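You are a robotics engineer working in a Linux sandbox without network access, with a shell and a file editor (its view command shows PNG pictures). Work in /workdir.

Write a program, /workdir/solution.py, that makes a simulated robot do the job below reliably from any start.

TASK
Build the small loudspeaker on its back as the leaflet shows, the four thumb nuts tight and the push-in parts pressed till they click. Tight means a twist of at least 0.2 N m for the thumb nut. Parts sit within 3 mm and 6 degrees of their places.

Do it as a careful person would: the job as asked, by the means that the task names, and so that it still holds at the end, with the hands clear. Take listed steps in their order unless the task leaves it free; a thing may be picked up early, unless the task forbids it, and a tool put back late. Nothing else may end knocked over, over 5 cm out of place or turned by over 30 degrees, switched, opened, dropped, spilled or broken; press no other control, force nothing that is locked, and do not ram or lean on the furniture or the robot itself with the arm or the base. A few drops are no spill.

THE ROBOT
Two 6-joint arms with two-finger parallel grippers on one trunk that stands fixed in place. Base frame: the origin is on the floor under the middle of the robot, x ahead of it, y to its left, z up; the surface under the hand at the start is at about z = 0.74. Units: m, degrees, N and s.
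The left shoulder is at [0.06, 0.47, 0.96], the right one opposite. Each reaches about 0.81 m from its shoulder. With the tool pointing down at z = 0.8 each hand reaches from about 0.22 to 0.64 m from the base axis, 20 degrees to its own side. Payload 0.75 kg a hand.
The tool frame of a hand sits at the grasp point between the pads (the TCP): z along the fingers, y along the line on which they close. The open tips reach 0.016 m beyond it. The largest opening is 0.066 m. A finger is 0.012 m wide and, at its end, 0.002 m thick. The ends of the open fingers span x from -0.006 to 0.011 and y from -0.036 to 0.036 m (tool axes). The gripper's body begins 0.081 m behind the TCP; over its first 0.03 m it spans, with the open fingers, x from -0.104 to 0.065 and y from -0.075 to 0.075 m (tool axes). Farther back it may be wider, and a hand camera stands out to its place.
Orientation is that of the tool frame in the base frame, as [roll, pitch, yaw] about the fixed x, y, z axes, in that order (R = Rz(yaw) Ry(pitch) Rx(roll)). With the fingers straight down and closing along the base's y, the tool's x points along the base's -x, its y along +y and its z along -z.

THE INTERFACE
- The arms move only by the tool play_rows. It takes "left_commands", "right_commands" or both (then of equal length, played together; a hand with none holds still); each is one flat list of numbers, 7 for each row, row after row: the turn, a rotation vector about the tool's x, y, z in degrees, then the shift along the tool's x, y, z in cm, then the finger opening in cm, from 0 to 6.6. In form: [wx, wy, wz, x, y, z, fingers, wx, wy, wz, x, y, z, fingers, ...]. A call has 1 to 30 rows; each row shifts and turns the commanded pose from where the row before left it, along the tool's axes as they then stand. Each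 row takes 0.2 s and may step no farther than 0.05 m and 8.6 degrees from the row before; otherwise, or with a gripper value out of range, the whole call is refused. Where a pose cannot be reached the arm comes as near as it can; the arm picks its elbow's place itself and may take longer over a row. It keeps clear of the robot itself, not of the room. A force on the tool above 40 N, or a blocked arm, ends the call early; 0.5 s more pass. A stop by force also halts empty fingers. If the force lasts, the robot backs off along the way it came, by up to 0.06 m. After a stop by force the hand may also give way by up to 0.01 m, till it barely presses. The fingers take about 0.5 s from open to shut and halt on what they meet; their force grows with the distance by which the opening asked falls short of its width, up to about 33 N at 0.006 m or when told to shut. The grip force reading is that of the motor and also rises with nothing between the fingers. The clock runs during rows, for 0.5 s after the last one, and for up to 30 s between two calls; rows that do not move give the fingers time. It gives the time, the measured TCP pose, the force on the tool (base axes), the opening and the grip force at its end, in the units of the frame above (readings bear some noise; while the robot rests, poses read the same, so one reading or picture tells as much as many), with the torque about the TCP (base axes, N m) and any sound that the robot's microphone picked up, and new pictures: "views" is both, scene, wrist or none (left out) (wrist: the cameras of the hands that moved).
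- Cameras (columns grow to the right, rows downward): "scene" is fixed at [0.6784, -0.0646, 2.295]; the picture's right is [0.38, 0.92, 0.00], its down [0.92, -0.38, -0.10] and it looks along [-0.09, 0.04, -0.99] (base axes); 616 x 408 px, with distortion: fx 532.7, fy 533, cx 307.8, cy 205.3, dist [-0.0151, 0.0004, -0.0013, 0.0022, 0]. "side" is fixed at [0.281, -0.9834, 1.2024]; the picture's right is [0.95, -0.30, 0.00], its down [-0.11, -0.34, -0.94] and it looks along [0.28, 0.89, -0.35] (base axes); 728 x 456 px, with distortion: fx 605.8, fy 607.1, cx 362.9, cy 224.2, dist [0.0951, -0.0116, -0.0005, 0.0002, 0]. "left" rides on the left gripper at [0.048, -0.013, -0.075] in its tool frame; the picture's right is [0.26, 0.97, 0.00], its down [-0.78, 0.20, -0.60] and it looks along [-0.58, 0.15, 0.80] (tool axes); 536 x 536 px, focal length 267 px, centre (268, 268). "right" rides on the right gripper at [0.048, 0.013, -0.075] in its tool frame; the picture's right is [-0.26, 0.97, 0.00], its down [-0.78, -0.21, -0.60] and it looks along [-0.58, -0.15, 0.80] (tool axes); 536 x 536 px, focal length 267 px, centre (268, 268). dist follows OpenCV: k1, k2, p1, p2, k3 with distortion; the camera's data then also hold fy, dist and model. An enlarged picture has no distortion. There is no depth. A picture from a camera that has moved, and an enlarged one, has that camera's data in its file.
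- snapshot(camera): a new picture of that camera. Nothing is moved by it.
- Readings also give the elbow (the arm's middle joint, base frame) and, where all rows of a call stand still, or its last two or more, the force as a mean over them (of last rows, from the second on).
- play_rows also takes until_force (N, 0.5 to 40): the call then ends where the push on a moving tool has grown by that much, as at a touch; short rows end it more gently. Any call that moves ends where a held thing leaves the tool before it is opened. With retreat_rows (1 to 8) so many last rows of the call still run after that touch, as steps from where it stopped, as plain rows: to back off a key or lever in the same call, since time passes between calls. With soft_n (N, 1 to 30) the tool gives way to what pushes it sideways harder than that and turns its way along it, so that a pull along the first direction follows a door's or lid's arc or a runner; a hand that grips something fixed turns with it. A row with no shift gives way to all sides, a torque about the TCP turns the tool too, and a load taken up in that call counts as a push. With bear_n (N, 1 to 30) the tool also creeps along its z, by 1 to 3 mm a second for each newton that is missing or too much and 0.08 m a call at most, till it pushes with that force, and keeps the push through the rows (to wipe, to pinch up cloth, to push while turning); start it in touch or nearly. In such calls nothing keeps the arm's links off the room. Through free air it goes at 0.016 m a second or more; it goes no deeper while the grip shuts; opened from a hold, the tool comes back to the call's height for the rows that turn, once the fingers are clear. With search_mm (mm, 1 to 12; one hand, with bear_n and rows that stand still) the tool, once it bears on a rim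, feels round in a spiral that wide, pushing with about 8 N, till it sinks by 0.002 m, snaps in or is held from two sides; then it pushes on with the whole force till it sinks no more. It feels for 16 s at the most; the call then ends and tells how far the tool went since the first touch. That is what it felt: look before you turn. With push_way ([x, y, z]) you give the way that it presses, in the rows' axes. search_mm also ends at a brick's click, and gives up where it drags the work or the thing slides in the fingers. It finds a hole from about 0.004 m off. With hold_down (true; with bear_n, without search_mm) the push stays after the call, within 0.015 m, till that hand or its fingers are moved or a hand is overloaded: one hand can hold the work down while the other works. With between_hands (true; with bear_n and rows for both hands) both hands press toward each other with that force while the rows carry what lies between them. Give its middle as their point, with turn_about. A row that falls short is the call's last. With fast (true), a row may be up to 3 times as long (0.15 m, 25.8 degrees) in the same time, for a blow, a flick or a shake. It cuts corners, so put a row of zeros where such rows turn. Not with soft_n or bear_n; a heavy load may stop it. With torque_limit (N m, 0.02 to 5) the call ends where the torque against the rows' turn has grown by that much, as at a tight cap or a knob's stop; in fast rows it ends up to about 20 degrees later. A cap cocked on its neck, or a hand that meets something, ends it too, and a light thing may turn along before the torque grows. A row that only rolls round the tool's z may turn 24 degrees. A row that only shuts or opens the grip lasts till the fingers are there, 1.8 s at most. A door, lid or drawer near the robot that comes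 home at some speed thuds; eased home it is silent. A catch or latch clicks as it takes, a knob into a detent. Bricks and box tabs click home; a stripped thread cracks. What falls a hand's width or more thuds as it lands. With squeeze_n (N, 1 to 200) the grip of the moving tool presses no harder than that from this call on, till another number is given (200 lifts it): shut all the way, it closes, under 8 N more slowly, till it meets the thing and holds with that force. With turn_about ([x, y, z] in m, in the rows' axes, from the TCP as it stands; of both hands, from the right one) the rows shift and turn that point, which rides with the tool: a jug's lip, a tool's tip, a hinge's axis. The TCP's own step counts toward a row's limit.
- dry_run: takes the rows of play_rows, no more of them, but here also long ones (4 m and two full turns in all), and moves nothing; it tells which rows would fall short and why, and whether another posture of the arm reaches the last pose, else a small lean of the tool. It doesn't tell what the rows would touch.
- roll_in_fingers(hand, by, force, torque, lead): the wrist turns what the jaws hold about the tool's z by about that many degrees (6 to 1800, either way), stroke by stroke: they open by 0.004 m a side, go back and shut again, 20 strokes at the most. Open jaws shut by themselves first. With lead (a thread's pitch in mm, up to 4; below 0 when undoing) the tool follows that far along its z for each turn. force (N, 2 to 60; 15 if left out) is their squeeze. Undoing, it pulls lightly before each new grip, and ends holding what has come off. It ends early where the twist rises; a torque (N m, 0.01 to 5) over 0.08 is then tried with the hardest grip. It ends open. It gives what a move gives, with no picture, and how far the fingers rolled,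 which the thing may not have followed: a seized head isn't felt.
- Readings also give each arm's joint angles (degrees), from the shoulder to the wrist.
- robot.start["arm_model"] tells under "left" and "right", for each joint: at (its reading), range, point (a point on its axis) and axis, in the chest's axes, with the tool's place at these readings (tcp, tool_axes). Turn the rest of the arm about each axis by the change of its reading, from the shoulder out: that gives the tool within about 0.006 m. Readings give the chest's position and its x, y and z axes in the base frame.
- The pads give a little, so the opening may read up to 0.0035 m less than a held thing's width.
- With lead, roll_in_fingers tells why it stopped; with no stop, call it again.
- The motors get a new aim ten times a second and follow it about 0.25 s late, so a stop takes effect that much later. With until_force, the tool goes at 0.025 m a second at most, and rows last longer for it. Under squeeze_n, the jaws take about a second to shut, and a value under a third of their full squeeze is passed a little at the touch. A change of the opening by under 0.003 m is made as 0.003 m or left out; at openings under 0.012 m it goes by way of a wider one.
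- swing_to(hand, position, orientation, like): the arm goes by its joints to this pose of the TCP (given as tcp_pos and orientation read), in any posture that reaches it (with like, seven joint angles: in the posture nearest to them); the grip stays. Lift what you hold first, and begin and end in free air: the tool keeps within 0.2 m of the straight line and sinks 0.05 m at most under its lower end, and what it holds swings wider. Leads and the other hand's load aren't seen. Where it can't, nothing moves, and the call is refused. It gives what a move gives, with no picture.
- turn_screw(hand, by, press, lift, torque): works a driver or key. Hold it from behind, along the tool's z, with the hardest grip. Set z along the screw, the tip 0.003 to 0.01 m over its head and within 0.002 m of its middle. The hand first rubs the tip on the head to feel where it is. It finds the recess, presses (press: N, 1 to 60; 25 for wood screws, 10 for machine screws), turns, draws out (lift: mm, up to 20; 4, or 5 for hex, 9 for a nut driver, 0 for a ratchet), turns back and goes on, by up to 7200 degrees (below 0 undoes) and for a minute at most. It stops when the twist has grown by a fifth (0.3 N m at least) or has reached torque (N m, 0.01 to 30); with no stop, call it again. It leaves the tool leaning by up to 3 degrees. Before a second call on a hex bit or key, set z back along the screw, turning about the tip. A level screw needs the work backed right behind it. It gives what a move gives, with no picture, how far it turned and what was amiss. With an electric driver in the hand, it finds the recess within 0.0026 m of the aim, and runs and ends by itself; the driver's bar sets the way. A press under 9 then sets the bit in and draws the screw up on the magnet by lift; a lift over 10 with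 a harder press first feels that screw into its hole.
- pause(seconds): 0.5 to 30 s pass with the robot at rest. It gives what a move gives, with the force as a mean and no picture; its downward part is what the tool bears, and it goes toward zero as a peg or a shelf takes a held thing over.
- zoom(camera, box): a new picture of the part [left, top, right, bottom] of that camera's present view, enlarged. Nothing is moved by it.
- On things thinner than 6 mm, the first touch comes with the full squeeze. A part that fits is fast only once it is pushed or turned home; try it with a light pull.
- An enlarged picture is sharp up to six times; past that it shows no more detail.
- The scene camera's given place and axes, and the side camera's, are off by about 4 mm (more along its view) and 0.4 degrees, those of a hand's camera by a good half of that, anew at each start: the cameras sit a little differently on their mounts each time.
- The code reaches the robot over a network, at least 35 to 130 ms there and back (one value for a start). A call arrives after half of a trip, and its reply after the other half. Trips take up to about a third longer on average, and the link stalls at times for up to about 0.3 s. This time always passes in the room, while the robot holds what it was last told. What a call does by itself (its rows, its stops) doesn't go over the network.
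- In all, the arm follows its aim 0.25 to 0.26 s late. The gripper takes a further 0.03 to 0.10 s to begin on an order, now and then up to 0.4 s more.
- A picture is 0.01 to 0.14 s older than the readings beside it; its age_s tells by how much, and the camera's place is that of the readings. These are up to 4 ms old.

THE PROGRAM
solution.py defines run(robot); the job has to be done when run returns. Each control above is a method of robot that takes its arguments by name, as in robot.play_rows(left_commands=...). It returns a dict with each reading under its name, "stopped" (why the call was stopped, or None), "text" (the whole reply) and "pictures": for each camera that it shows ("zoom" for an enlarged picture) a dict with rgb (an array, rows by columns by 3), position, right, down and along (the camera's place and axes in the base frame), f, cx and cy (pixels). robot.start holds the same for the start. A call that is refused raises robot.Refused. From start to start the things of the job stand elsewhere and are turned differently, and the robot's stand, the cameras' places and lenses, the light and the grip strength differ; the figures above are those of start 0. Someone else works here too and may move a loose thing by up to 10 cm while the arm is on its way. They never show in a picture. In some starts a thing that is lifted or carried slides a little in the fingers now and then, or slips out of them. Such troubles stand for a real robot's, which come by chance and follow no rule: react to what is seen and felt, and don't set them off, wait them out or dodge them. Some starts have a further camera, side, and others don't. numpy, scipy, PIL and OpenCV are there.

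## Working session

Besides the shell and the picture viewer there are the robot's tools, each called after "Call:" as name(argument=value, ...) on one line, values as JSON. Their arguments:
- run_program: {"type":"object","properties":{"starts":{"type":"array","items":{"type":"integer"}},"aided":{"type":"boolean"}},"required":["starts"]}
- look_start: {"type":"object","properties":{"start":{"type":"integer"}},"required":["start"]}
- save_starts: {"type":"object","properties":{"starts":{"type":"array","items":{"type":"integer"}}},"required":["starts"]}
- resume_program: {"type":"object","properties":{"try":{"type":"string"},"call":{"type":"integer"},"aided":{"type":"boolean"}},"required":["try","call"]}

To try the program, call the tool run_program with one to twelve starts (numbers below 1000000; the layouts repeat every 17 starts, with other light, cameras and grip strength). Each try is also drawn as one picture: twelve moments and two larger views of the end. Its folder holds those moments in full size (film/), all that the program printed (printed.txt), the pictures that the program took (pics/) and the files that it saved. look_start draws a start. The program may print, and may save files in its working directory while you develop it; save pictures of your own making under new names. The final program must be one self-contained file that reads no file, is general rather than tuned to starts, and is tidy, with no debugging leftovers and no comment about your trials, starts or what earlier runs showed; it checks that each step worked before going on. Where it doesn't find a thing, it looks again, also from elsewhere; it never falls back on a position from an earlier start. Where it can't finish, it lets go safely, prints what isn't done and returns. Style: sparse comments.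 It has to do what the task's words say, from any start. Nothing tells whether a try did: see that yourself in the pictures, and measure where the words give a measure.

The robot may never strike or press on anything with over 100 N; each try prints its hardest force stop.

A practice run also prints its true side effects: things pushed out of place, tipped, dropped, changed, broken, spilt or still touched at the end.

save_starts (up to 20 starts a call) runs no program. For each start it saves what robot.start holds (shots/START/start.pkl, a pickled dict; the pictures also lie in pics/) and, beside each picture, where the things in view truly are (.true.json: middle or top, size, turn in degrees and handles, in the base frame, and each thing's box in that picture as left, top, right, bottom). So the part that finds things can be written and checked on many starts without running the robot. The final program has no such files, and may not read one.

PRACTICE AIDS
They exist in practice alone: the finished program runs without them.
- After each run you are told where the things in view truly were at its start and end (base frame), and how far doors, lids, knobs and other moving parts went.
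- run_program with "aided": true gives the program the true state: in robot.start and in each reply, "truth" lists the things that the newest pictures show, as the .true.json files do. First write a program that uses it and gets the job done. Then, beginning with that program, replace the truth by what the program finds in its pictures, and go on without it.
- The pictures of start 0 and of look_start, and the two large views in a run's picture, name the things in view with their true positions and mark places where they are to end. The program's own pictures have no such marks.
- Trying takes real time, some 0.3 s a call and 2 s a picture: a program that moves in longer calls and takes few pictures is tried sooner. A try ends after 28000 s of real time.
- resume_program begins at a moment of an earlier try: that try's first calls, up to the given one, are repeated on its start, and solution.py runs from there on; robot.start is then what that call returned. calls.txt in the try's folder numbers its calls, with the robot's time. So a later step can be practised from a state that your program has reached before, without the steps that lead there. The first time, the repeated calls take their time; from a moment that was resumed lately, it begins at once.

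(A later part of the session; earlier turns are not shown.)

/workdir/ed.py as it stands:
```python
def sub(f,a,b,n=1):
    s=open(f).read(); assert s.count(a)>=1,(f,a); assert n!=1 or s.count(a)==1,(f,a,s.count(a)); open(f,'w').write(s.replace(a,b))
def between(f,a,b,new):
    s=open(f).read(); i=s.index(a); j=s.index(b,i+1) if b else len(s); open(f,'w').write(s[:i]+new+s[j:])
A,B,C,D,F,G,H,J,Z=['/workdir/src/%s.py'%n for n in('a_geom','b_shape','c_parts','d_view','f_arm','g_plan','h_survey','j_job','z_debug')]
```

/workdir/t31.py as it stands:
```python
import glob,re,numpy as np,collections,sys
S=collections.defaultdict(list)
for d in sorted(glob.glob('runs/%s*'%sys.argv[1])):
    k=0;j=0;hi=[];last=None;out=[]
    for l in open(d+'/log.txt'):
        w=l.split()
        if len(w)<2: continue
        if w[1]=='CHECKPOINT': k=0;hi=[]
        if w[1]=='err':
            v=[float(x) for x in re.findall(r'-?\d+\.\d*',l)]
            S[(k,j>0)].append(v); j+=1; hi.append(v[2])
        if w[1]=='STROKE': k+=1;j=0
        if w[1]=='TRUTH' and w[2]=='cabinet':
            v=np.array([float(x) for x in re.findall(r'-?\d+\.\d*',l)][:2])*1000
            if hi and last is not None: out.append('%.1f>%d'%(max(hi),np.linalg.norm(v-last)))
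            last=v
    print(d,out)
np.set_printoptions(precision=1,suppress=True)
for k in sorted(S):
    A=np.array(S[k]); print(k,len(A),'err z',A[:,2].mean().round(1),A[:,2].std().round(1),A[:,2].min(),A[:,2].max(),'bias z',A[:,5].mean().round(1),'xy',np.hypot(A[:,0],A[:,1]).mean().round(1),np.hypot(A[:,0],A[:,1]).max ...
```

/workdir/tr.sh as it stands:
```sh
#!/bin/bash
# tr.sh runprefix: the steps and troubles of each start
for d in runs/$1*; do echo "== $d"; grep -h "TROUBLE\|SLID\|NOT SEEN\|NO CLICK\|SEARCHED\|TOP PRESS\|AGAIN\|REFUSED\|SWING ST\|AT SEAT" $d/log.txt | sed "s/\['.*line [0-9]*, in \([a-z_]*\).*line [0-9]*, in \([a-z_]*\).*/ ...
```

Call:
run_program(starts=[85,86,87,88,89,90,94,96,98,99,100,101], aided=true)

```text
start 85: the program ran to its end; ended at 1271 s after 698 calls; force stops 1, the hardest at 50 N; side effects: none; picture: runs/033_start85/film.png
truly, at the start (base frame, m): speaker cabinet middle [0.601, -0.062, 0.785], turned 175.0 degrees; damping block middle [0.555, 0.399, 0.752], turned 102.0 degrees; damping block middle [0.694, 0.346, 0.752], turned -21.0 degrees; speaker baffle middle [0.671, -0.322, 0.756], turned -149.0 degrees; crossover board middle [0.714, 0.238, 0.752], turned 103.0 degrees; thumb nut middle [0.48, -0.25, 0.747], turned -178.0 degrees; thumb nut middle [0.404, -0.08, 0.747], turned 170.0 degrees; thumb nut middle [0.475, -0.394, 0.747], turned -180.0 degrees; thumb nut middle [0.372, -0.026, 0.747], turned -150.0 degrees; woofer middle [0.488, 0.252, 0.775], turned -1.0 degrees; tweeter middle [0.514, 0.142, 0.756], turned 87.0 degrees; bass vent middle [0.603, 0.153, 0.755], turned -173.0 degrees; bass vent middle [0.38, 0.346, 0.755], turned -105.0 degrees; level knob middle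 [0.41, -0.268, 0.749], turned 12.0 degrees
truly, at the end (base frame, m): speaker cabinet middle [0.29, 0.047, 0.785], turned -92.0 degrees; damping block middle [0.268, 0.097, 0.762], turned 88.0 degrees; damping block middle [0.316, 0.098, 0.762], turned -92.0 degrees; speaker baffle middle [0.289, 0.048, 0.824], turned -92.0 degrees; crossover board middle [0.288, -0.025, 0.769], turned -92.0 degrees; thumb nut middle [0.35, -0.069, 0.831], turned -61.0 degrees; thumb nut middle [0.357, 0.159, 0.831], turned -96.0 degrees; thumb nut middle [0.222, -0.065, 0.831], turned -58.0 degrees; thumb nut middle [0.229, 0.163, 0.831], turned -7.0 degrees; woofer middle [0.291, 0.098, 0.815], turned -64.0 degrees; tweeter middle [0.288, -0.01, 0.818], turned -135.0 degrees; bass vent middle [0.339, 0.016, 0.808], turned -140.0 degrees; bass vent middle [0.239, 0.019, 0.808], turned -103.0 degrees; level knob middle [0.286, -0.06, 0.836], turned 58.0 degrees
troubles 1 cpu 110

start 86: the program ran to its end; ended at 314 s after 233 calls; force stops 0; side effects: none; picture: runs/033_start86/film.png
truly, at the start (base frame, m): speaker cabinet middle [0.416, -0.154, 0.785], turned -174.0 degrees; damping block middle [0.647, -0.074, 0.752], turned -49.0 degrees; damping block middle [0.563, 0.009, 0.752], turned -76.0 degrees; speaker baffle middle [0.765, -0.413, 0.763], turned 154.0 degrees; crossover board middle [0.662, 0.113, 0.752], turned 125.0 degrees; thumb nut middle [0.59, -0.542, 0.747], turned 21.0 degrees; thumb nut middle [0.437, -0.358, 0.747], turned -43.0 degrees; thumb nut middle [0.399, -0.308, 0.747], turned 98.0 degrees; thumb nut middle [0.314, -0.357, 0.747], turned 64.0 degrees; woofer middle [0.362, 0.126, 0.775], turned -42.0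 degrees; tweeter middle [0.526, 0.15, 0.756], turned -110.0 degrees; bass vent middle [0.505, 0.489, 0.755], turned -136.0 degrees; bass vent middle [0.5, 0.239, 0.755], turned 34.0 degrees; level knob middle [0.403, 0.015, 0.749], turned 5.0 degrees
truly, at the end (base frame, m): speaker cabinet middle [0.302, 0.022, 0.785], turned 91.0 degrees; damping block middle [0.326, -0.028, 0.762], turned -89.0 degrees; damping block middle [0.648, 0.019, 0.752], turned -74.0 degrees; speaker baffle middle [0.765, -0.413, 0.763], turned 154.0 degrees; crossover board middle [0.301, 0.094, 0.769], turned 91.0 degrees; thumb nut middle [0.59, -0.542, 0.747], turned 21.0 degrees; thumb nut middle [0.437, -0.358, 0.747], turned -43.0 degrees; thumb nut middle [0.399, -0.308, 0.747], turned 98.0 degrees; thumb nut middle [0.314, -0.357, 0.747], turned 64.0 degrees; woofer middle [0.374, 0.275, 0.775], turned -42.0 degrees; tweeter middle [0.526, 0.15, 0.756], turned -110.0 degrees; bass vent middle [0.505, 0.489, 0.755], turned -136.0 degrees; bass vent middle [0.5, 0.239, 0.755], turned 34.0 degrees; level knob middle [0.459, 0.174, 0.749], turned 23.0 degrees
Not done (no hand can get at the block): block, baffle, nut, nut, nut, nut, tweeter, woofer, vent, vent, knob
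troubles 7 cpu 114

start 87: the program ran to its end; ended at 1316 s after 752 calls; force stops 0; side effects: none; picture: runs/033_start87/film.png
truly, at the start (base frame, m): speaker cabinet middle [0.553, 0.13, 0.785], turned -89.0 degrees; damping block middle [0.642, 0.482, 0.752], turned 80.0 degrees; damping block middle [0.552, 0.481, 0.752], turned -90.0 degrees; speaker baffle middle [0.686, -0.294, 0.765], turned 152.0 degrees; crossover board middle [0.762, 0.533, 0.752], turned 159.0 degrees; thumb nut middle [0.405, 0.064, 0.747], turned 64.0 degrees; thumb nut middle [0.407, -0.101, 0.747], turned 131.0 degrees; thumb nut middle [0.515, -0.053, 0.747], turned -22.0 degrees; thumb nut middle [0.372, -0.218, 0.747], turned -135.0 degrees; woofer middle [0.635, 0.373, 0.775], turned 174.0 degrees; tweeter middle [0.521, 0.338, 0.756], turned 14.0 degrees; bass vent middle [0.47, 0.493, 0.755], turned 139.0 degrees; bass vent middle [0.427, 0.369, 0.755], turned 5.0 degrees; level knob middle [0.685, 0.154, 0.749], turned 3.0 degrees; baffle rest middle [0.651, -0.196, 0.747], turned -97.0 degrees
truly, at the end (base frame, m): speaker cabinet middle [0.292, 0.061, 0.785], turned -86.0 degrees; damping block middle [0.314, 0.113, 0.762], turned -86.0 degrees; damping block middle [0.265, 0.109, 0.762], turned -86.0 degrees; speaker baffle middle [0.291, 0.061, 0.824], turned -86.0 degrees; crossover board middle [0.297, -0.011, 0.769], turned -87.0 degrees; thumb nut middle [0.221, 0.17, 0.831], turned 173.0 degrees; thumb nut middle [0.349, 0.179, 0.831], turned -43.0 degrees; thumb nut middle [0.364, -0.049, 0.831], turned 126.0 degrees; thumb nut middle [0.236, -0.057, 0.831], turned -9.0 degrees; woofer middle [0.288, 0.11, 0.815],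 turned -33.0 degrees; tweeter middle [0.295, 0.003, 0.818], turned 78.0 degrees; bass vent middle [0.243, 0.027, 0.808], turned -111.0 degrees; bass vent middle [0.343, 0.034, 0.808], turned -17.0 degrees; level knob middle [0.298, -0.047, 0.836], turned -114.0 degrees
troubles 2 cpu 113

start 88: the program ran to its end; ended at 1088 s after 632 calls; force stops 0; side effects: none; picture: runs/033_start88/film.png
truly, at the start (base frame, m): speaker cabinet middle [0.443, 0.127, 0.785], turned -177.0 degrees; damping block middle [0.487, 0.468, 0.752], turned -151.0 degrees; damping block middle [0.585, 0.517, 0.752], turned -174.0 degrees; speaker baffle middle [0.569, -0.345, 0.759], turned 41.0 degrees; crossover board middle [0.477, 0.32, 0.752], turned -50.0 degrees; thumb nut middle [0.528, -0.056, 0.747], turned 76.0 degrees; thumb nut middle [0.327, -0.007, 0.747], turned -90.0 degrees; thumb nut middle [0.432, -0.035, 0.747], turned -172.0 degrees; thumb nut middle [0.52, -0.15, 0.747], turned 167.0 degrees; woofer middle [0.335, 0.403, 0.775], turned 75.0 degrees; tweeter middle [0.612, 0.432, 0.756], turned 19.0 degrees; bass vent middle [0.705, 0.545, 0.755], turned -81.0 degrees; bass vent middle [0.774, 0.46, 0.755], turned 138.0 degrees; level knob middle [0.345, -0.133, 0.749], turned 71.0 degrees; baffle rest middle [0.693, -0.16, 0.747], turned -78.0 degrees
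truly, at the end (base frame, m): speaker cabinet middle [0.304, 0.045, 0.785], turned -92.0 degrees; damping block middle [0.283, 0.096, 0.762], turned -92.0 degrees; damping block middle [0.331, 0.095, 0.762], turned 88.0 degrees; speaker baffle middle [0.305, 0.044, 0.824], turned -92.0 degrees; thumb nut middle [0.372, 0.157, 0.831], turned -175.0 degrees; thumb nut middle [0.245, 0.162, 0.831], turned 16.0 degrees; thumb nut middle [0.364, -0.071, 0.831], turned -51.0 degrees; thumb nut middle [0.236, -0.066, 0.831], turned -76.0 degrees; woofer middle [0.307, 0.094, 0.815], turned -105.0 degrees; tweeter middle [0.303, -0.013, 0.818], turned -178.0 degrees; bass vent middle [0.254, 0.016, 0.808], turned 156.0 degrees; bass vent middle [0.354, 0.013, 0.808], turned -11.0 degrees; level knob middle [0.301, -0.063, 0.836], turned 105.0 degrees
troubles 1 cpu 84

start 89: the program ran to its end; ended at 1112 s after 623 calls; force stops 0; side effects: none; picture: runs/033_start89/film.png
truly, at the start (base frame, m): speaker cabinet middle [0.565, -0.08, 0.785], turned -87.0 degrees; damping block middle [0.463, 0.235, 0.752], turned 83.0 degrees; damping block middle [0.619, 0.351, 0.752], turned -48.0 degrees; speaker baffle middle [0.609, -0.576, 0.752], turned 146.0 degrees; crossover board middle [0.494, 0.147, 0.752], turned -154.0 degrees; thumb nut middle [0.46, -0.264, 0.747], turned -83.0 degrees; thumb nut middle [0.38, -0.186, 0.747], turned 78.0 degrees; thumb nut middle [0.581, -0.259, 0.747], turned 27.0 degrees; thumb nut middle [0.47, -0.327, 0.747], turned 32.0 degrees; woofer middle [0.466, 0.479, 0.775], turned 28.0 degrees; tweeter middle [0.748, 0.288, 0.756], turned 0.0 degrees; bass vent middle [0.356, 0.032, 0.755], turned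 175.0 degrees; bass vent middle [0.338, 0.172, 0.755], turned 40.0 degrees; level knob middle [0.44, -0.023, 0.749], turned 58.0 degrees
truly, at the end (base frame, m): speaker cabinet middle [0.297, 0.048, 0.785], turned -92.0 degrees; damping block middle [0.276, 0.1, 0.762], turned 88.0 degrees; damping block middle [0.324, 0.098, 0.762], turned 88.0 degrees; speaker baffle middle [0.298, 0.048, 0.824], turned -92.0 degrees; crossover board middle [0.295, -0.024, 0.769], turned -92.0 degrees; thumb nut middle [0.358, -0.068, 0.831], turned 41.0 degrees; thumb nut middle [0.237, 0.164, 0.831], turned -109.0 degrees; thumb nut middle [0.365, 0.16, 0.831], turned -78.0 degrees; thumb nut middle [0.23, -0.064, 0.831], turned 148.0 degrees; woofer middle [0.299, 0.098, 0.815], turned -165.0 degrees; tweeter middle [0.296, -0.01, 0.818], turned 44.0 degrees; bass vent middle [0.347, 0.016, 0.808], turned 155.0 degrees; bass vent middle [0.247, 0.019, 0.808], turned -160.0 degrees; level knob middle [0.295, -0.06, 0.836], turned -153.0 degrees
troubles 0 cpu 91

start 90: the program ran to its end; ended at 1702 s after 931 calls; force stops 0; side effects: monitor vent0 is still touched; picture: runs/033_start90/film.png
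truly, at the start (base frame, m): speaker cabinet middle [0.559, 0.089, 0.785], turned -3.0 degrees; damping block middle [0.61, 0.443, 0.752], turned 150.0 degrees; damping block middle [0.436, 0.443, 0.752], turned 100.0 degrees; speaker baffle middle [0.638, -0.397, 0.763], turned -7.0 degrees; crossover board middle [0.557, 0.237, 0.752], turned -38.0 degrees; thumb nut middle [0.336, 0.078, 0.747], turned 91.0 degrees; thumb nut middle [0.314, -0.307, 0.747], turned -79.0 degrees; thumb nut middle [0.287, -0.074, 0.747], turned 151.0 degrees; thumb nut middle [0.332, -0.232, 0.747], turned -95.0 degrees; woofer middle [0.416, 0.27, 0.775], turned 36.0 degrees; tweeter middle [0.529, 0.518, 0.756], turned -62.0 degrees; bass vent middle [0.632, 0.324, 0.755], turned -13.0 degrees; bass vent middle [0.361, 0.152, 0.755], turned 73.0 degrees; level knob middle [0.526, -0.212, 0.749], turned -49.0 degrees
truly, at the end (base frame, m): speaker cabinet middle [0.291, 0.052, 0.785], turned -90.0 degrees; damping block middle [0.316, 0.1, 0.762], turned 90.0 degrees; damping block middle [0.267, 0.102, 0.762], turned 90.0 degrees; speaker baffle middle [0.291, 0.052, 0.824], turned -90.0 degrees; thumb nut middle [0.227, 0.166, 0.831], turned -90.0 degrees; thumb nut middle [0.226, -0.062, 0.831], turned 53.0 degrees; thumb nut middle [0.354, -0.063, 0.831], turned -81.0 degrees; thumb nut middle [0.355, 0.165, 0.831], turned -48.0 degrees; woofer middle [0.291, 0.102, 0.815], turned -53.0 degrees; tweeter middle [0.291, -0.006, 0.818], turned -31.0 degrees; bass vent middle [0.56, 0.351, 0.815], turned 47.0 degrees; bass vent middle [0.241, 0.022, 0.808], turned 65.0 degrees; level knob middle [0.526, -0.212, 0.749], turned -49.0 degrees; leaflet middle [0.813, 0.085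, 0.873], turned -89.0 degrees
n=goal[:3, 3].tolist(),
                                orientation=angles.tolist(), like=like.tolist())
  File "solution.py", line 2009, in f
    if r.get('time_s', 0) > CAP[0]: raise TimeoutError('overtime')
                                    ^^^^^^^^^^^^^^^^^^^^^^^^^^^^^^
TimeoutError: overtime

troubles 7 cpu 252

start 94: the program ran to its end; ended at 973 s after 476 calls; force stops 2, the hardest at 40 N; side effects: none; picture: runs/033_start94/film.png
truly, at the start (base frame, m): speaker cabinet middle [0.399, -0.079, 0.785], turned 85.0 degrees; damping block middle [0.394, 0.107, 0.752], turned -69.0 degrees; damping block middle [0.519, 0.455, 0.752], turned 46.0 degrees; speaker baffle middle [0.695, -0.46, 0.765], turned 69.0 degrees; crossover board middle [0.571, 0.258, 0.752], turned -22.0 degrees; thumb nut middle [0.555, -0.074, 0.747], turned 54.0 degrees; thumb nut middle [0.513, -0.283, 0.747], turned 57.0 degrees; thumb nut middle [0.357, -0.319, 0.747], turned 135.0 degrees; thumb nut middle [0.382, -0.488, 0.747], turned 175.0 degrees; woofer middle [0.606, 0.043, 0.775], turned -156.0 degrees; tweeter middle [0.64, 0.46, 0.756], turned 1.0 degrees; bass vent middle [0.734, 0.394, 0.755], turned 175.0 degrees; bass vent middle [0.313, 0.211, 0.755], turned 2.0 degrees; level knob middle [0.614, -0.103, 0.749], turned 90.0 degrees; baffle rest middle [0.683, -0.379, 0.747], turned -94.0 degrees
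truly, at the end (base frame, m): speaker cabinet middle [0.3, 0.012, 0.785], turned 89.0 degrees; damping block middle [0.276, -0.038, 0.762], turned -91.0 degrees; damping block middle [0.323, -0.04, 0.765], turned -91.0 degrees; speaker baffle middle [0.3, 0.011, 0.824], turned 89.0 degrees; crossover board middle [0.301, 0.084, 0.769], turned 89.0 degrees; thumb nut middle [0.238, 0.127, 0.831], turned -1.0 degrees; thumb nut middle [0.361, -0.104, 0.831], turned -28.0 degrees; thumb nut middle [0.233, -0.101, 0.831], turned 36.0 degrees; thumb nut middle [0.366, 0.124, 0.831], turned -91.0 degrees; woofer middle [0.644, 0.024, 0.775], turned -156.0 degrees; tweeter middle [0.301, 0.069, 0.818], turned 150.0 degrees; bass vent middle [0.734, 0.394, 0.755], turned 175.0 degrees; bass vent middle [0.313, 0.211, 0.755], turned 2.0 degrees; level knob middle [0.614, -0.103, 0.749], turned 90.0 degrees
Not done (the left arm was stopped): woofer, vent, vent, knob
troubles 7 cpu 127

start 96: the program ran to its end; ended at 1356 s after 780 calls; force stops 2, the hardest at 44 N; side effects: none; picture: runs/033_start96/film.png
truly, at the start (base frame, m): speaker cabinet middle [0.431, 0.052, 0.785], turned -51.0 degrees; damping block middle [0.467, 0.467, 0.752], turned 46.0 degrees; damping block middle [0.718, 0.386, 0.752], turned 71.0 degrees; speaker baffle middle [0.729, -0.354, 0.763], turned 111.0 degrees; crossover board middle [0.648, 0.135, 0.752], turned 93.0 degrees; thumb nut middle [0.514, -0.296, 0.747], turned 173.0 degrees; thumb nut middle [0.423, -0.217, 0.747], turned 143.0 degrees; thumb nut middle [0.448, -0.152, 0.747], turned -60.0 degrees; thumb nut middle [0.637, -0.094, 0.747], turned 120.0 degrees; woofer middle [0.538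, 0.314, 0.775], turned -108.0 degrees; tweeter middle [0.691, 0.463, 0.756], turned -170.0 degrees; bass vent middle [0.319, 0.299, 0.755], turned -55.0 degrees; bass vent middle [0.38, 0.39, 0.755], turned -140.0 degrees; level knob middle [0.527, -0.179, 0.749], turned -157.0 degrees
truly, at the end (base frame, m): speaker cabinet middle [0.367, 0.022, 0.785], turned -121.0 degrees; damping block middle [0.372, 0.077, 0.762], turned 59.0 degrees; damping block middle [0.413, 0.053, 0.762], turned 59.0 degrees; speaker baffle middle [0.367, 0.022, 0.824], turned -121.0 degrees; crossover board middle [0.33, -0.039, 0.769], turned -121.0 degrees; thumb nut middle [0.364, -0.108, 0.831], turned -98.0 degrees; thumb nut middle [0.48, 0.088, 0.831], turned -113.0 degrees; thumb nut middle [0.371, 0.153, 0.831], turned 6.0 degrees; thumb nut middle [0.254, -0.043, 0.831], turned -99.0 degrees; woofer middle [0.393, 0.065, 0.815], turned -111.0 degrees; tweeter middle [0.337, -0.027, 0.818], turned -157.0 degrees; bass vent middle [0.394, -0.029, 0.808], turned -39.0 degrees; bass vent middle [0.309, 0.023, 0.808], turned -76.0 degrees; level knob middle [0.311, -0.07, 0.836], turned -67.0 degrees
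troubles 4 cpu 117

start 98: the program ran to its end; ended at 1163 s after 674 calls; force stops 0; side effects: none; picture: runs/033_start98/film.png
truly, at the start (base frame, m): speaker cabinet middle [0.383, 0.065, 0.785], turned -94.0 degrees; damping block middle [0.606, 0.478, 0.752], turned -175.0 degrees; damping block middle [0.465, 0.284, 0.752], turned 119.0 degrees; speaker baffle middle [0.673, -0.365, 0.766], turned -105.0 degrees; crossover board middle [0.62, -0.028, 0.752], turned 146.0 degrees; thumb nut middle [0.471, -0.258, 0.747], turned 87.0 degrees; thumb nut middle [0.524, -0.057, 0.747], turned 16.0 degrees; thumb nut middle [0.545, -0.116, 0.747], turned -26.0 degrees; thumb nut middle [0.329, -0.284, 0.747], turned -35.0 degrees; woofer middle [0.639, 0.238, 0.775], turned -74.0 degrees; tweeter middle [0.285, 0.477, 0.756], turned -145.0 degrees; bass vent middle [0.527, 0.374, 0.755], turned -132.0 degrees; bass vent middle [0.442, 0.436, 0.755], turned 77.0 degrees; level knob middle [0.529, 0.115, 0.749], turned 157.0 degrees
truly, at the end (base frame, m): speaker cabinet middle [0.296, 0.073, 0.785], turned -86.0 degrees; damping block middle [0.317, 0.124, 0.762], turned 94.0 degrees; damping block middle [0.269, 0.122, 0.762], turned 95.0 degrees; speaker baffle middle [0.296, 0.073, 0.824], turned -86.0 degrees; crossover board middle [0.301, 0.001, 0.769], turned -86.0 degrees; thumb nut middle [0.369, -0.036, 0.831], turned -147.0 degrees; thumb nut middle [0.223, 0.182, 0.831], turned 148.0 degrees; thumb nut middle [0.351, 0.192, 0.831], turned 179.0 degrees; thumb nut middle [0.241, -0.046, 0.831], turned 79.0 degrees; woofer middle [0.292, 0.123, 0.815], turned -177.0 degrees; tweeter middle [0.301, 0.015, 0.818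], turned -81.0 degrees; bass vent middle [0.349, 0.047, 0.808], turned -171.0 degrees; bass vent middle [0.249, 0.04, 0.808], turned -120.0 degrees; level knob middle [0.305, -0.034, 0.836], turned 144.0 degrees
troubles 2 cpu 113

start 99: the program ran to its end; ended at 1026 s after 610 calls; force stops 1, the hardest at 40 N; side effects: none; picture: runs/033_start99/film.png
truly, at the start (base frame, m): speaker cabinet middle [0.518, -0.071, 0.785], turned -88.0 degrees; damping block middle [0.515, 0.299, 0.752], turned 79.0 degrees; damping block middle [0.615, 0.293, 0.752], turned -178.0 degrees; speaker baffle middle [0.548, -0.36, 0.76], turned 11.0 degrees; crossover board middle [0.481, 0.194, 0.752], turned -19.0 degrees; thumb nut middle [0.54, -0.26, 0.747], turned 77.0 degrees; thumb nut middle [0.328, -0.091, 0.747], turned -169.0 degrees; thumb nut middle [0.669, -0.143, 0.747], turned -130.0 degrees; thumb nut middle [0.335, -0.297, 0.747], turned 163.0 degrees; woofer middle [0.345, 0.274, 0.775], turned -83.0 degrees; tweeter middle [0.612, 0.174, 0.756], turned 100.0 degrees; bass vent middle [0.719, 0.346, 0.755], turned -120.0 degrees; bass vent middle [0.37, 0.386, 0.755], turned -73.0 degrees; level knob middle [0.407, -0.074, 0.749], turned -137.0 degrees
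truly, at the end (base frame, m): speaker cabinet middle [0.289, 0.041, 0.785], turned -94.0 degrees; damping block middle [0.269, 0.093, 0.762], turned 86.0 degrees; damping block middle [0.317, 0.089, 0.762], turned -94.0 degrees; speaker baffle middle [0.289, 0.04, 0.824], turned -94.0 degrees; crossover board middle [0.285, -0.031, 0.769], turned -94.0 degrees; thumb nut middle [0.218, -0.069, 0.831], turned -166.0 degrees; thumb nut middle [0.232, 0.159, 0.831], turned -97.0 degrees; thumb nut middle [0.36, 0.151, 0.831], turned -98.0 degrees; thumb nut middle [0.346, -0.077, 0.831], turned -57.0 degrees; woofer middle [0.292, 0.09, 0.815], turned 114.0 degrees; tweeter middle [0.285, -0.018, 0.818], turned 87.0 degrees; bass vent middle [0.337, 0.007, 0.808], turned -17.0 degrees; bass vent middle [0.237, 0.013, 0.808], turned -179.0 degrees; level knob middle [0.282, -0.068, 0.836], turned -135.0 degrees
troubles 1 cpu 89

start 100: the program ran to its end; ended at 1292 s after 732 calls; force stops 0; side effects: none; picture: runs/033_start100/film.png
truly, at the start (base frame, m): speaker cabinet middle [0.524, -0.092, 0.785], turned -11.0 degrees; damping block middle [0.346, 0.25, 0.752], turned 64.0 degrees; damping block middle [0.647, 0.228, 0.752], turned -88.0 degrees; speaker baffle middle [0.762, -0.404, 0.761], turned 28.0 degrees; crossover board middle [0.484, 0.333, 0.752], turned -71.0 degrees; thumb nut middle [0.513, -0.368, 0.747], turned 12.0 degrees; thumb nut middle [0.449, -0.35, 0.747], turned -96.0 degrees; thumb nut middle [0.4, -0.276, 0.747], turned 86.0 degrees; thumb nut middle [0.488, -0.418, 0.747], turned 52.0 degrees; woofer middle [0.357, 0.124, 0.775], turned -174.0 degrees; tweeter middle [0.543, 0.077, 0.756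], turned 97.0 degrees; bass vent middle [0.608, 0.461, 0.755], turned -113.0 degrees; bass vent middle [0.729, 0.44, 0.755], turned 106.0 degrees; level knob middle [0.562, -0.362, 0.749], turned 7.0 degrees
truly, at the end (base frame, m): speaker cabinet middle [0.305, 0.045, 0.785], turned -91.0 degrees; damping block middle [0.283, 0.095, 0.762], turned 88.0 degrees; damping block middle [0.33, 0.095, 0.762], turned 89.0 degrees; speaker baffle middle [0.305, 0.044, 0.824], turned -91.0 degrees; crossover board middle [0.304, -0.027, 0.769], turned -91.0 degrees; thumb nut middle [0.239, -0.068, 0.831], turned 173.0 degrees; thumb nut middle [0.372, 0.157, 0.831], turned -38.0 degrees; thumb nut middle [0.244, 0.16, 0.831], turned 148.0 degrees; thumb nut middle [0.367, -0.071, 0.831], turned -155.0 degrees; woofer middle [0.306, 0.094, 0.815], turned -160.0 degrees; tweeter middle [0.304, -0.014, 0.818], turned -68.0 degrees; bass vent middle [0.254, 0.015, 0.808], turned 172.0 degrees; bass vent middle [0.354, 0.013, 0.808], turned 156.0 degrees; level knob middle [0.302, -0.064, 0.836], turned 155.0 degrees
troubles 0 cpu 102

start 101: the program ran to its end; ended at 1181 s after 669 calls; force stops 0; side effects: none; picture: runs/033_start101/film.png
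truly, at the start (base frame, m): speaker cabinet middle [0.561, 0.004, 0.785], turned -1.0 degrees; damping block middle [0.724, 0.32, 0.752], turned -11.0 degrees; damping block middle [0.633, 0.256, 0.752], turned -93.0 degrees; speaker baffle middle [0.636, -0.426, 0.764], turned -141.0 degrees; crossover board middle [0.645, 0.157, 0.752], turned 168.0 degrees; thumb nut middle [0.391, -0.121, 0.747], turned -30.0 degrees; thumb nut middle [0.38, 0.073, 0.747], turned -75.0 degrees; thumb nut middle [0.423, -0.414, 0.747], turned 98.0 degrees; thumb nut middle [0.385, -0.208, 0.747], turned -170.0 degrees; woofer middle [0.477, 0.177, 0.775], turned -17.0 degrees; tweeter middle [0.354, 0.178, 0.756], turned -2.0 degrees; bass vent middle [0.524, 0.391, 0.755], turned -2.0 degrees; bass vent middle [0.379, 0.406, 0.755], turned -28.0 degrees; level knob middle [0.443, -0.359, 0.749], turned -79.0 degrees
truly, at the end (base frame, m): speaker cabinet middle [0.288, 0.054, 0.785], turned -97.0 degrees; damping block middle [0.319, 0.1, 0.762], turned -97.0 degrees; damping block middle [0.271, 0.106, 0.762], turned -97.0 degrees; speaker baffle middle [0.288, 0.053, 0.824], turned -97.0 degrees; thumb nut middle [0.365, 0.159, 0.831], turned 101.0 degrees; thumb nut middle [0.238, 0.175, 0.831], turned 41.0 degrees; thumb nut middle [0.338, -0.067, 0.831], turned -153.0 degrees; thumb nut middle [0.211, -0.052, 0.831], turned -49.0 degrees; woofer middle [0.294, 0.103, 0.815], turned -159.0 degrees; tweeter middle [0.282, -0.004, 0.818], turned 40.0 degrees; bass vent middle [0.235, 0.029, 0.808], turned -44.0 degrees; bass vent middle [0.335, 0.018, 0.808], turned 136.0 degrees; level knob middle [0.276, -0.054, 0.836], turned -116.0 degrees
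troubles 0 cpu 80
```

```bash
cd /workdir
W=120 ./tr.sh 033; cat runs/033*/printed.txt | grep -i "click" | head; python3 t31.py 033 | cut -c1-120
```

```text
== runs/033_start100
127 SLID [2.5 0.4 -2.6] [1.3 -1.8 0.6];212 SLID [-0.1 -0.0 -6.5] [-0.0 0.5 0.2];280 REFUSED [ 43. 51. -36. 10. 69. 85.] [ 53. 56. -43. -10. 69. -118.] [ 0.465 -0.053 0.825] [ 0.449 -0.008 0.818];316 SLID [-0.3 0.4 -0.2] [-2.8 -0.7 -0.0];499 SLID [0.0 2.4 6.0] [2.3 -0.8 -0.0];558 TOP PRESSED -1.83;602 SLID [-8.1 0.1 0.3] [-1.1 1.2 -8.5];658 SLID [4.2 -1.2 0.1] [4.4 -2.2 0.1];
== runs/033_start101
55 SLID [-1.4 -3.9 1.3] [-4.3 0.6 -0.2];159 SLID [2.0 0.1 -0.5] [0.9 3.2 0.2];647 SLID [0.3 -0.0 -2.3] [0.2 0.6 -0.0];
== runs/033_start85
100 !! the board is not where it was (relay take);199 SLID [-1.5 -0.3 -3.2] [0.0 2.3 -0.2];217 SLID [1.1 -1.7 3.1] [-2.4 -0.8 -0.0];321 SLID [-0.3 1.7 -3.2] [1.8 0.5 -0.0];358 SLID [1.2 0.9 3.2] [0.9 -2.9 0.1];403 REFUSED [ 43. 46. -23. -8. 107. 1.] [ 48. 58. -43. 28. 49. 128.] [ 0.377 -0.214 0.858] [0.459 0.073 0.828];530 TOP PRESSED -1.96;
== runs/033_start86
128 !! the block is not where it was (relay take);167 SLID [-0.5 -0.1 -5.8] [-0.5 0.6 0.2];185 !! no hand can get at the block (fetch relay);197 !! no hand can get at the block (fetch relay);206 !! no hand can get at the block (fetch relay);215 !! no hand can get at the block (fetch relay);224 !! no hand can get at the block (fetch relay);233 !! no hand can get at the block (fetch relay);
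== runs/033_start87
60 SLID [2.6 -1.5 2.8] [-1.8 -2.5 -0.0];111 SLID [-4.6 -3.3 0.1] [0.3 0.1 -2.6];158 SLID [0.8 0.5 -6.1] [0.3 -1.1 0.2];237 !! the baffle is not where it was (fetch take);294 SLID [-0.5 1.1 -2.1] [2.0 -0.7 0.1];360 !! the fingers lost the nut (install tighten);373 AT SEAT nut 0.902 [1.5 0.7 3.8] [2.4 -1.2 0.0];703 TOP PRESSED -0.304;731 SLID [0.7 -2.0 -1.3] [0.5 0.3 -0.1];
== runs/033_start88
113 SLID [2.8 0.3 -1.4] [1.1 -3.3 0.6];229 SLID [-1.0 0.5 4.3] [2.6 4.5 -0.1];540 REFUSED [ 5. 53. -42. -37. 34. 50.] [ -16. 52. -34. 39. 95. -117.] [0.781 0.473 0.925] [0.57 0.459 0.863];592 !! the knob is not where it was (fetch take);
== runs/033_start89
239 REFUSED [ 46. 38. -14. -20. 106. 156.] [ 47. 55. -41. 33. 39. -44.] [ 0.373 -0.242 0.892] [0.49 0.085 0.877];270 SLID [1.7 -1.1 1.5] [-2.9 -3.8 -0.2];365 SLID [2.8 0.8 2.1] [0.9 -3.3 0.0];375 SLID [1.1 -0.6 4.0] [-2.5 -2.5 -0.1];422 SLID [-0.1 0.5 5.5] [2.7 -1.6 -0.2];552 TOP PRESSED -1.002;
== runs/033_start90
179 SLID [-2.9 -0.3 -1.5] [-1.6 2.4 0.1];195 !! the block does not sit in its place (install check_seated);206 AT SEAT block 0.955 [3.1 -5.1 5.1] [-0.0 -1.1 0.3];239 !! the block does not sit in its place (install check_seated);250 AT SEAT block 0.826 [1.1 -5.5 2.6] [-3.2 -1.2 1.6];287 !! the block does not sit in its place (install check_seated);298 AT SEAT block 0.953 [4.7 -7.6 3.3] [-0.2 -1.2 1.4];329 !! the baffle is not where it was (fetch take);342 !! the baffle is not where it was (fetch take);376 AGAIN;397 AGAIN;417 AGAIN;420 SLID [-1.4 -0.3 5.1] [-2.8 0.4 -0.2];437 AGAIN;438 !! the baffle does not go down into its place (install lay_in);440 REFUSED [ 65. 38. -36. 3. 77. -115.] [ 4. 58. -51. 9. 83. 101.] [0.297 0.048 0.952] [ 0.643 -0.4 0.833];486 AGAIN;499 AGAIN;519 AGAIN;522 SLID [-1.6 -0.4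 3.2] [-3.5 1.0 -0.6];537 AGAIN;538 !! the baffle does not go down into its place (install lay_in);540 REFUSED [ 65. 37. -34. 2. 76. -115.] [ 4. 58. -52. 10. 83. 101.] [0.295 0.047 0.955] [ 0.641 -0.399 0.833];617 SLID [0.8 -0.6 3.7] [-3.5 -3.2 -0.1];853 TOP PRESSED 0.48;919 TOP PRESSED -1.013;
== runs/033_start94
36 !! the block is not where it was (relay take);102 SLID [2.0 -1.3 -3.9] [-0.8 3.8 0.4];104 SLID [-6.3 1.1 2.2] [1.6 -1.7 -0.4];148 SLID [2.0 -1.1 1.0] [-5.4 -8.7 1.8];150 REFUSED [ 8. 51. -43. -17. 57. -144.] [ 7. 26. 7. 10. 52. 103.] [ 0.713 -0.433 0.888] [ 0.505 -0.391 0.838];252 REFUSED [ 52. 51. -33. -54. 56. 93.] [ 47. 56. -38. 43. 39. -64.] [ 0.553 -0.051 0.886] [0.463 0.089 0.843];394 SLID [-0.6 -0.0 4.4] [-3.2 -4.6 -0.2];453 !! the left arm was stopped (rise play);454 !! the left arm was stopped (rise play);455 !! the left arm was stopped (rise play);471 !! the left arm was stopped (rise play);472 !! the left arm was stopped (rise play);473 !! the left arm was stopped (rise play);
== runs/033_start96
61 REFUSED [-21. 55. -49. -36. 55. 60.] [ -47. 54. -41. 35. 99. -123.] [0.658 0.133 0.914] [0.485 0.178 0.868];170 !! the block does not sit in its place (install check_seated);184 AT SEAT block 0.913 [1.3 -5.0 2.5] [-2.9 -0.4 0.6];223 SLID [-1.6 -0.1 1.4] [1.1 -6.5 -0.5];296 AGAIN;427 AGAIN;431 !! the cabinet is not where it was (align see_miss);436 !! the left arm was stopped (descend play);441 !! the left arm was stopped (descend play);455 AT SEAT nut 0.983 [-1.1 1.1 6.4] [-0.2 2.0 -0.0];
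== runs/033_start98
169 !! the baffle is not where it was (fetch take);304 !! the fingers lost the nut (install tighten);318 AT SEAT nut 0.821 [-1.1 -1.1 5.9] [-1.9 0.6 0.0];578 SLID [0.4 -0.7 -0.7] [6.8 0.5 0.0];
== runs/033_start99
145 SLID [-2.1 0.8 -0.9] [2.6 2.8 -0.6];157 !! the baffle is not where it was (fetch take);394 SLID [0.5 2.4 5.8] [2.7 -2.1 -0.1];552 SLID [2.1 -7.5 -3.8] [-0.7 -0.3 1.2];
runs/033_start100 ['0.6>1', '7.2>2', '3.6>1', '2.9>6']
runs/033_start101 ['1.6>1', '4.7>1', '5.7>1', '3.3>1']
runs/033_start85 ['-0.1>1', '5.0>1', '3.4>1', '3.6>2']
runs/033_start86 []
runs/033_start87 ['1.3>2', '8.2>4', '3.0>1', '5.8>6']
runs/033_start88 ['1.0>1', '7.5>3', '4.1>1', '3.3>2']
runs/033_start89 ['1.7>3', '7.5>3', '4.3>1', '4.3>2']
runs/033_start90 ['1.5>3', '5.0>1', '4.3>2', '5.2>2']
runs/033_start94 ['7.3>0', '3.0>2', '3.9>2', '5.6>2']
runs/033_start96 ['0.1>13', '7.0>0', '4.5>84', '5.3>2']
runs/033_start98 ['1.4>1', '7.4>12', '3.6>0', '5.4>2']
runs/033_start99 ['1.5>1', '1.9>1', '1.2>2', '3.6>1']
(0, False) 44 err z 3.4 2.9 -4.82 8.15 bias z 0.0 xy 1.0 3.2
(0, True) 34 err z 2.4 1.9 -3.511 5.075 bias z 3.8 xy 2.3 4.3
(1, False) 44 err z 0.3 2.0 -4.489 7.179 bias z 2.4 xy 1.3 3.8
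(1, True) 6 err z 0.4 3.6 -4.881 4.924 bias z 3.3 xy 1.5 3.1
(2, False) 44 err z -0.7 0.9 -2.289 1.902 bias z 2.7 xy 0.9 1.9
(3, False) 44 err z -1.3 1.4 -5.805 2.812 bias z 2.5 xy 0.9 2.4
(3, True) 4 err z -3.8 1.4 -5.607 -1.92 bias z -1.3 xy 1.9 2.4
(4, False) 44 err z -1.7 0.9 -4.049 0.923 bias z 2.1 xy 0.7 1.7
(5, False) 44 err z -3.9 2.2 -7.839 0.416 bias z 1.6 xy 2.0 3.3
(5, True) 54 err z -4.1 1.1 -6.01 -1.03 bias z 0.2 xy 1.6 2.9
(6, False) 44 err z -1.8 1.6 -7.449 0.604 bias z -1.1 xy 1.3 3.9
(6, True) 6 err z -4.3 1.1 -5.41 -2.029 bias z -0.5 xy 1.2 1.8
(7, False) 44 err z -0.8 1.1 -2.676 1.34 bias z -1.9 xy 0.8 1.9
(8, False) 44 err z 0.2 1.2 -1.644 3.51 bias z -2.0 xy 0.8 2.1
(9, False) 2 err z 0.3 0.1 0.116 0.4 bias z 1.0 xy 0.3 0.3
(10, False) 1 err z 1.0 0.0 1.014 1.014 bias z 5.7 xy 0.4 0.4
(11, False) 1 err z 0.8 0.0 0.815 0.815 bias z 6.2 xy 0.8 0.8
(12, False) 1 err z -1.2 0.0 -1.186 -1.186 bias z 6.7 xy 0.4 0.4
(13, False) 1 err z 3.1 0.0 3.116 3.116 bias z 6.3 xy 0.8 0.8
(14, False) 1 err z -2.5 0.0 -2.481 -2.481 bias z 7.9 xy 1.1 1.1
(15, False) 1 err z 3.6 0.0 3.614 3.614 bias z 7.1 xy 1.7 1.7
```

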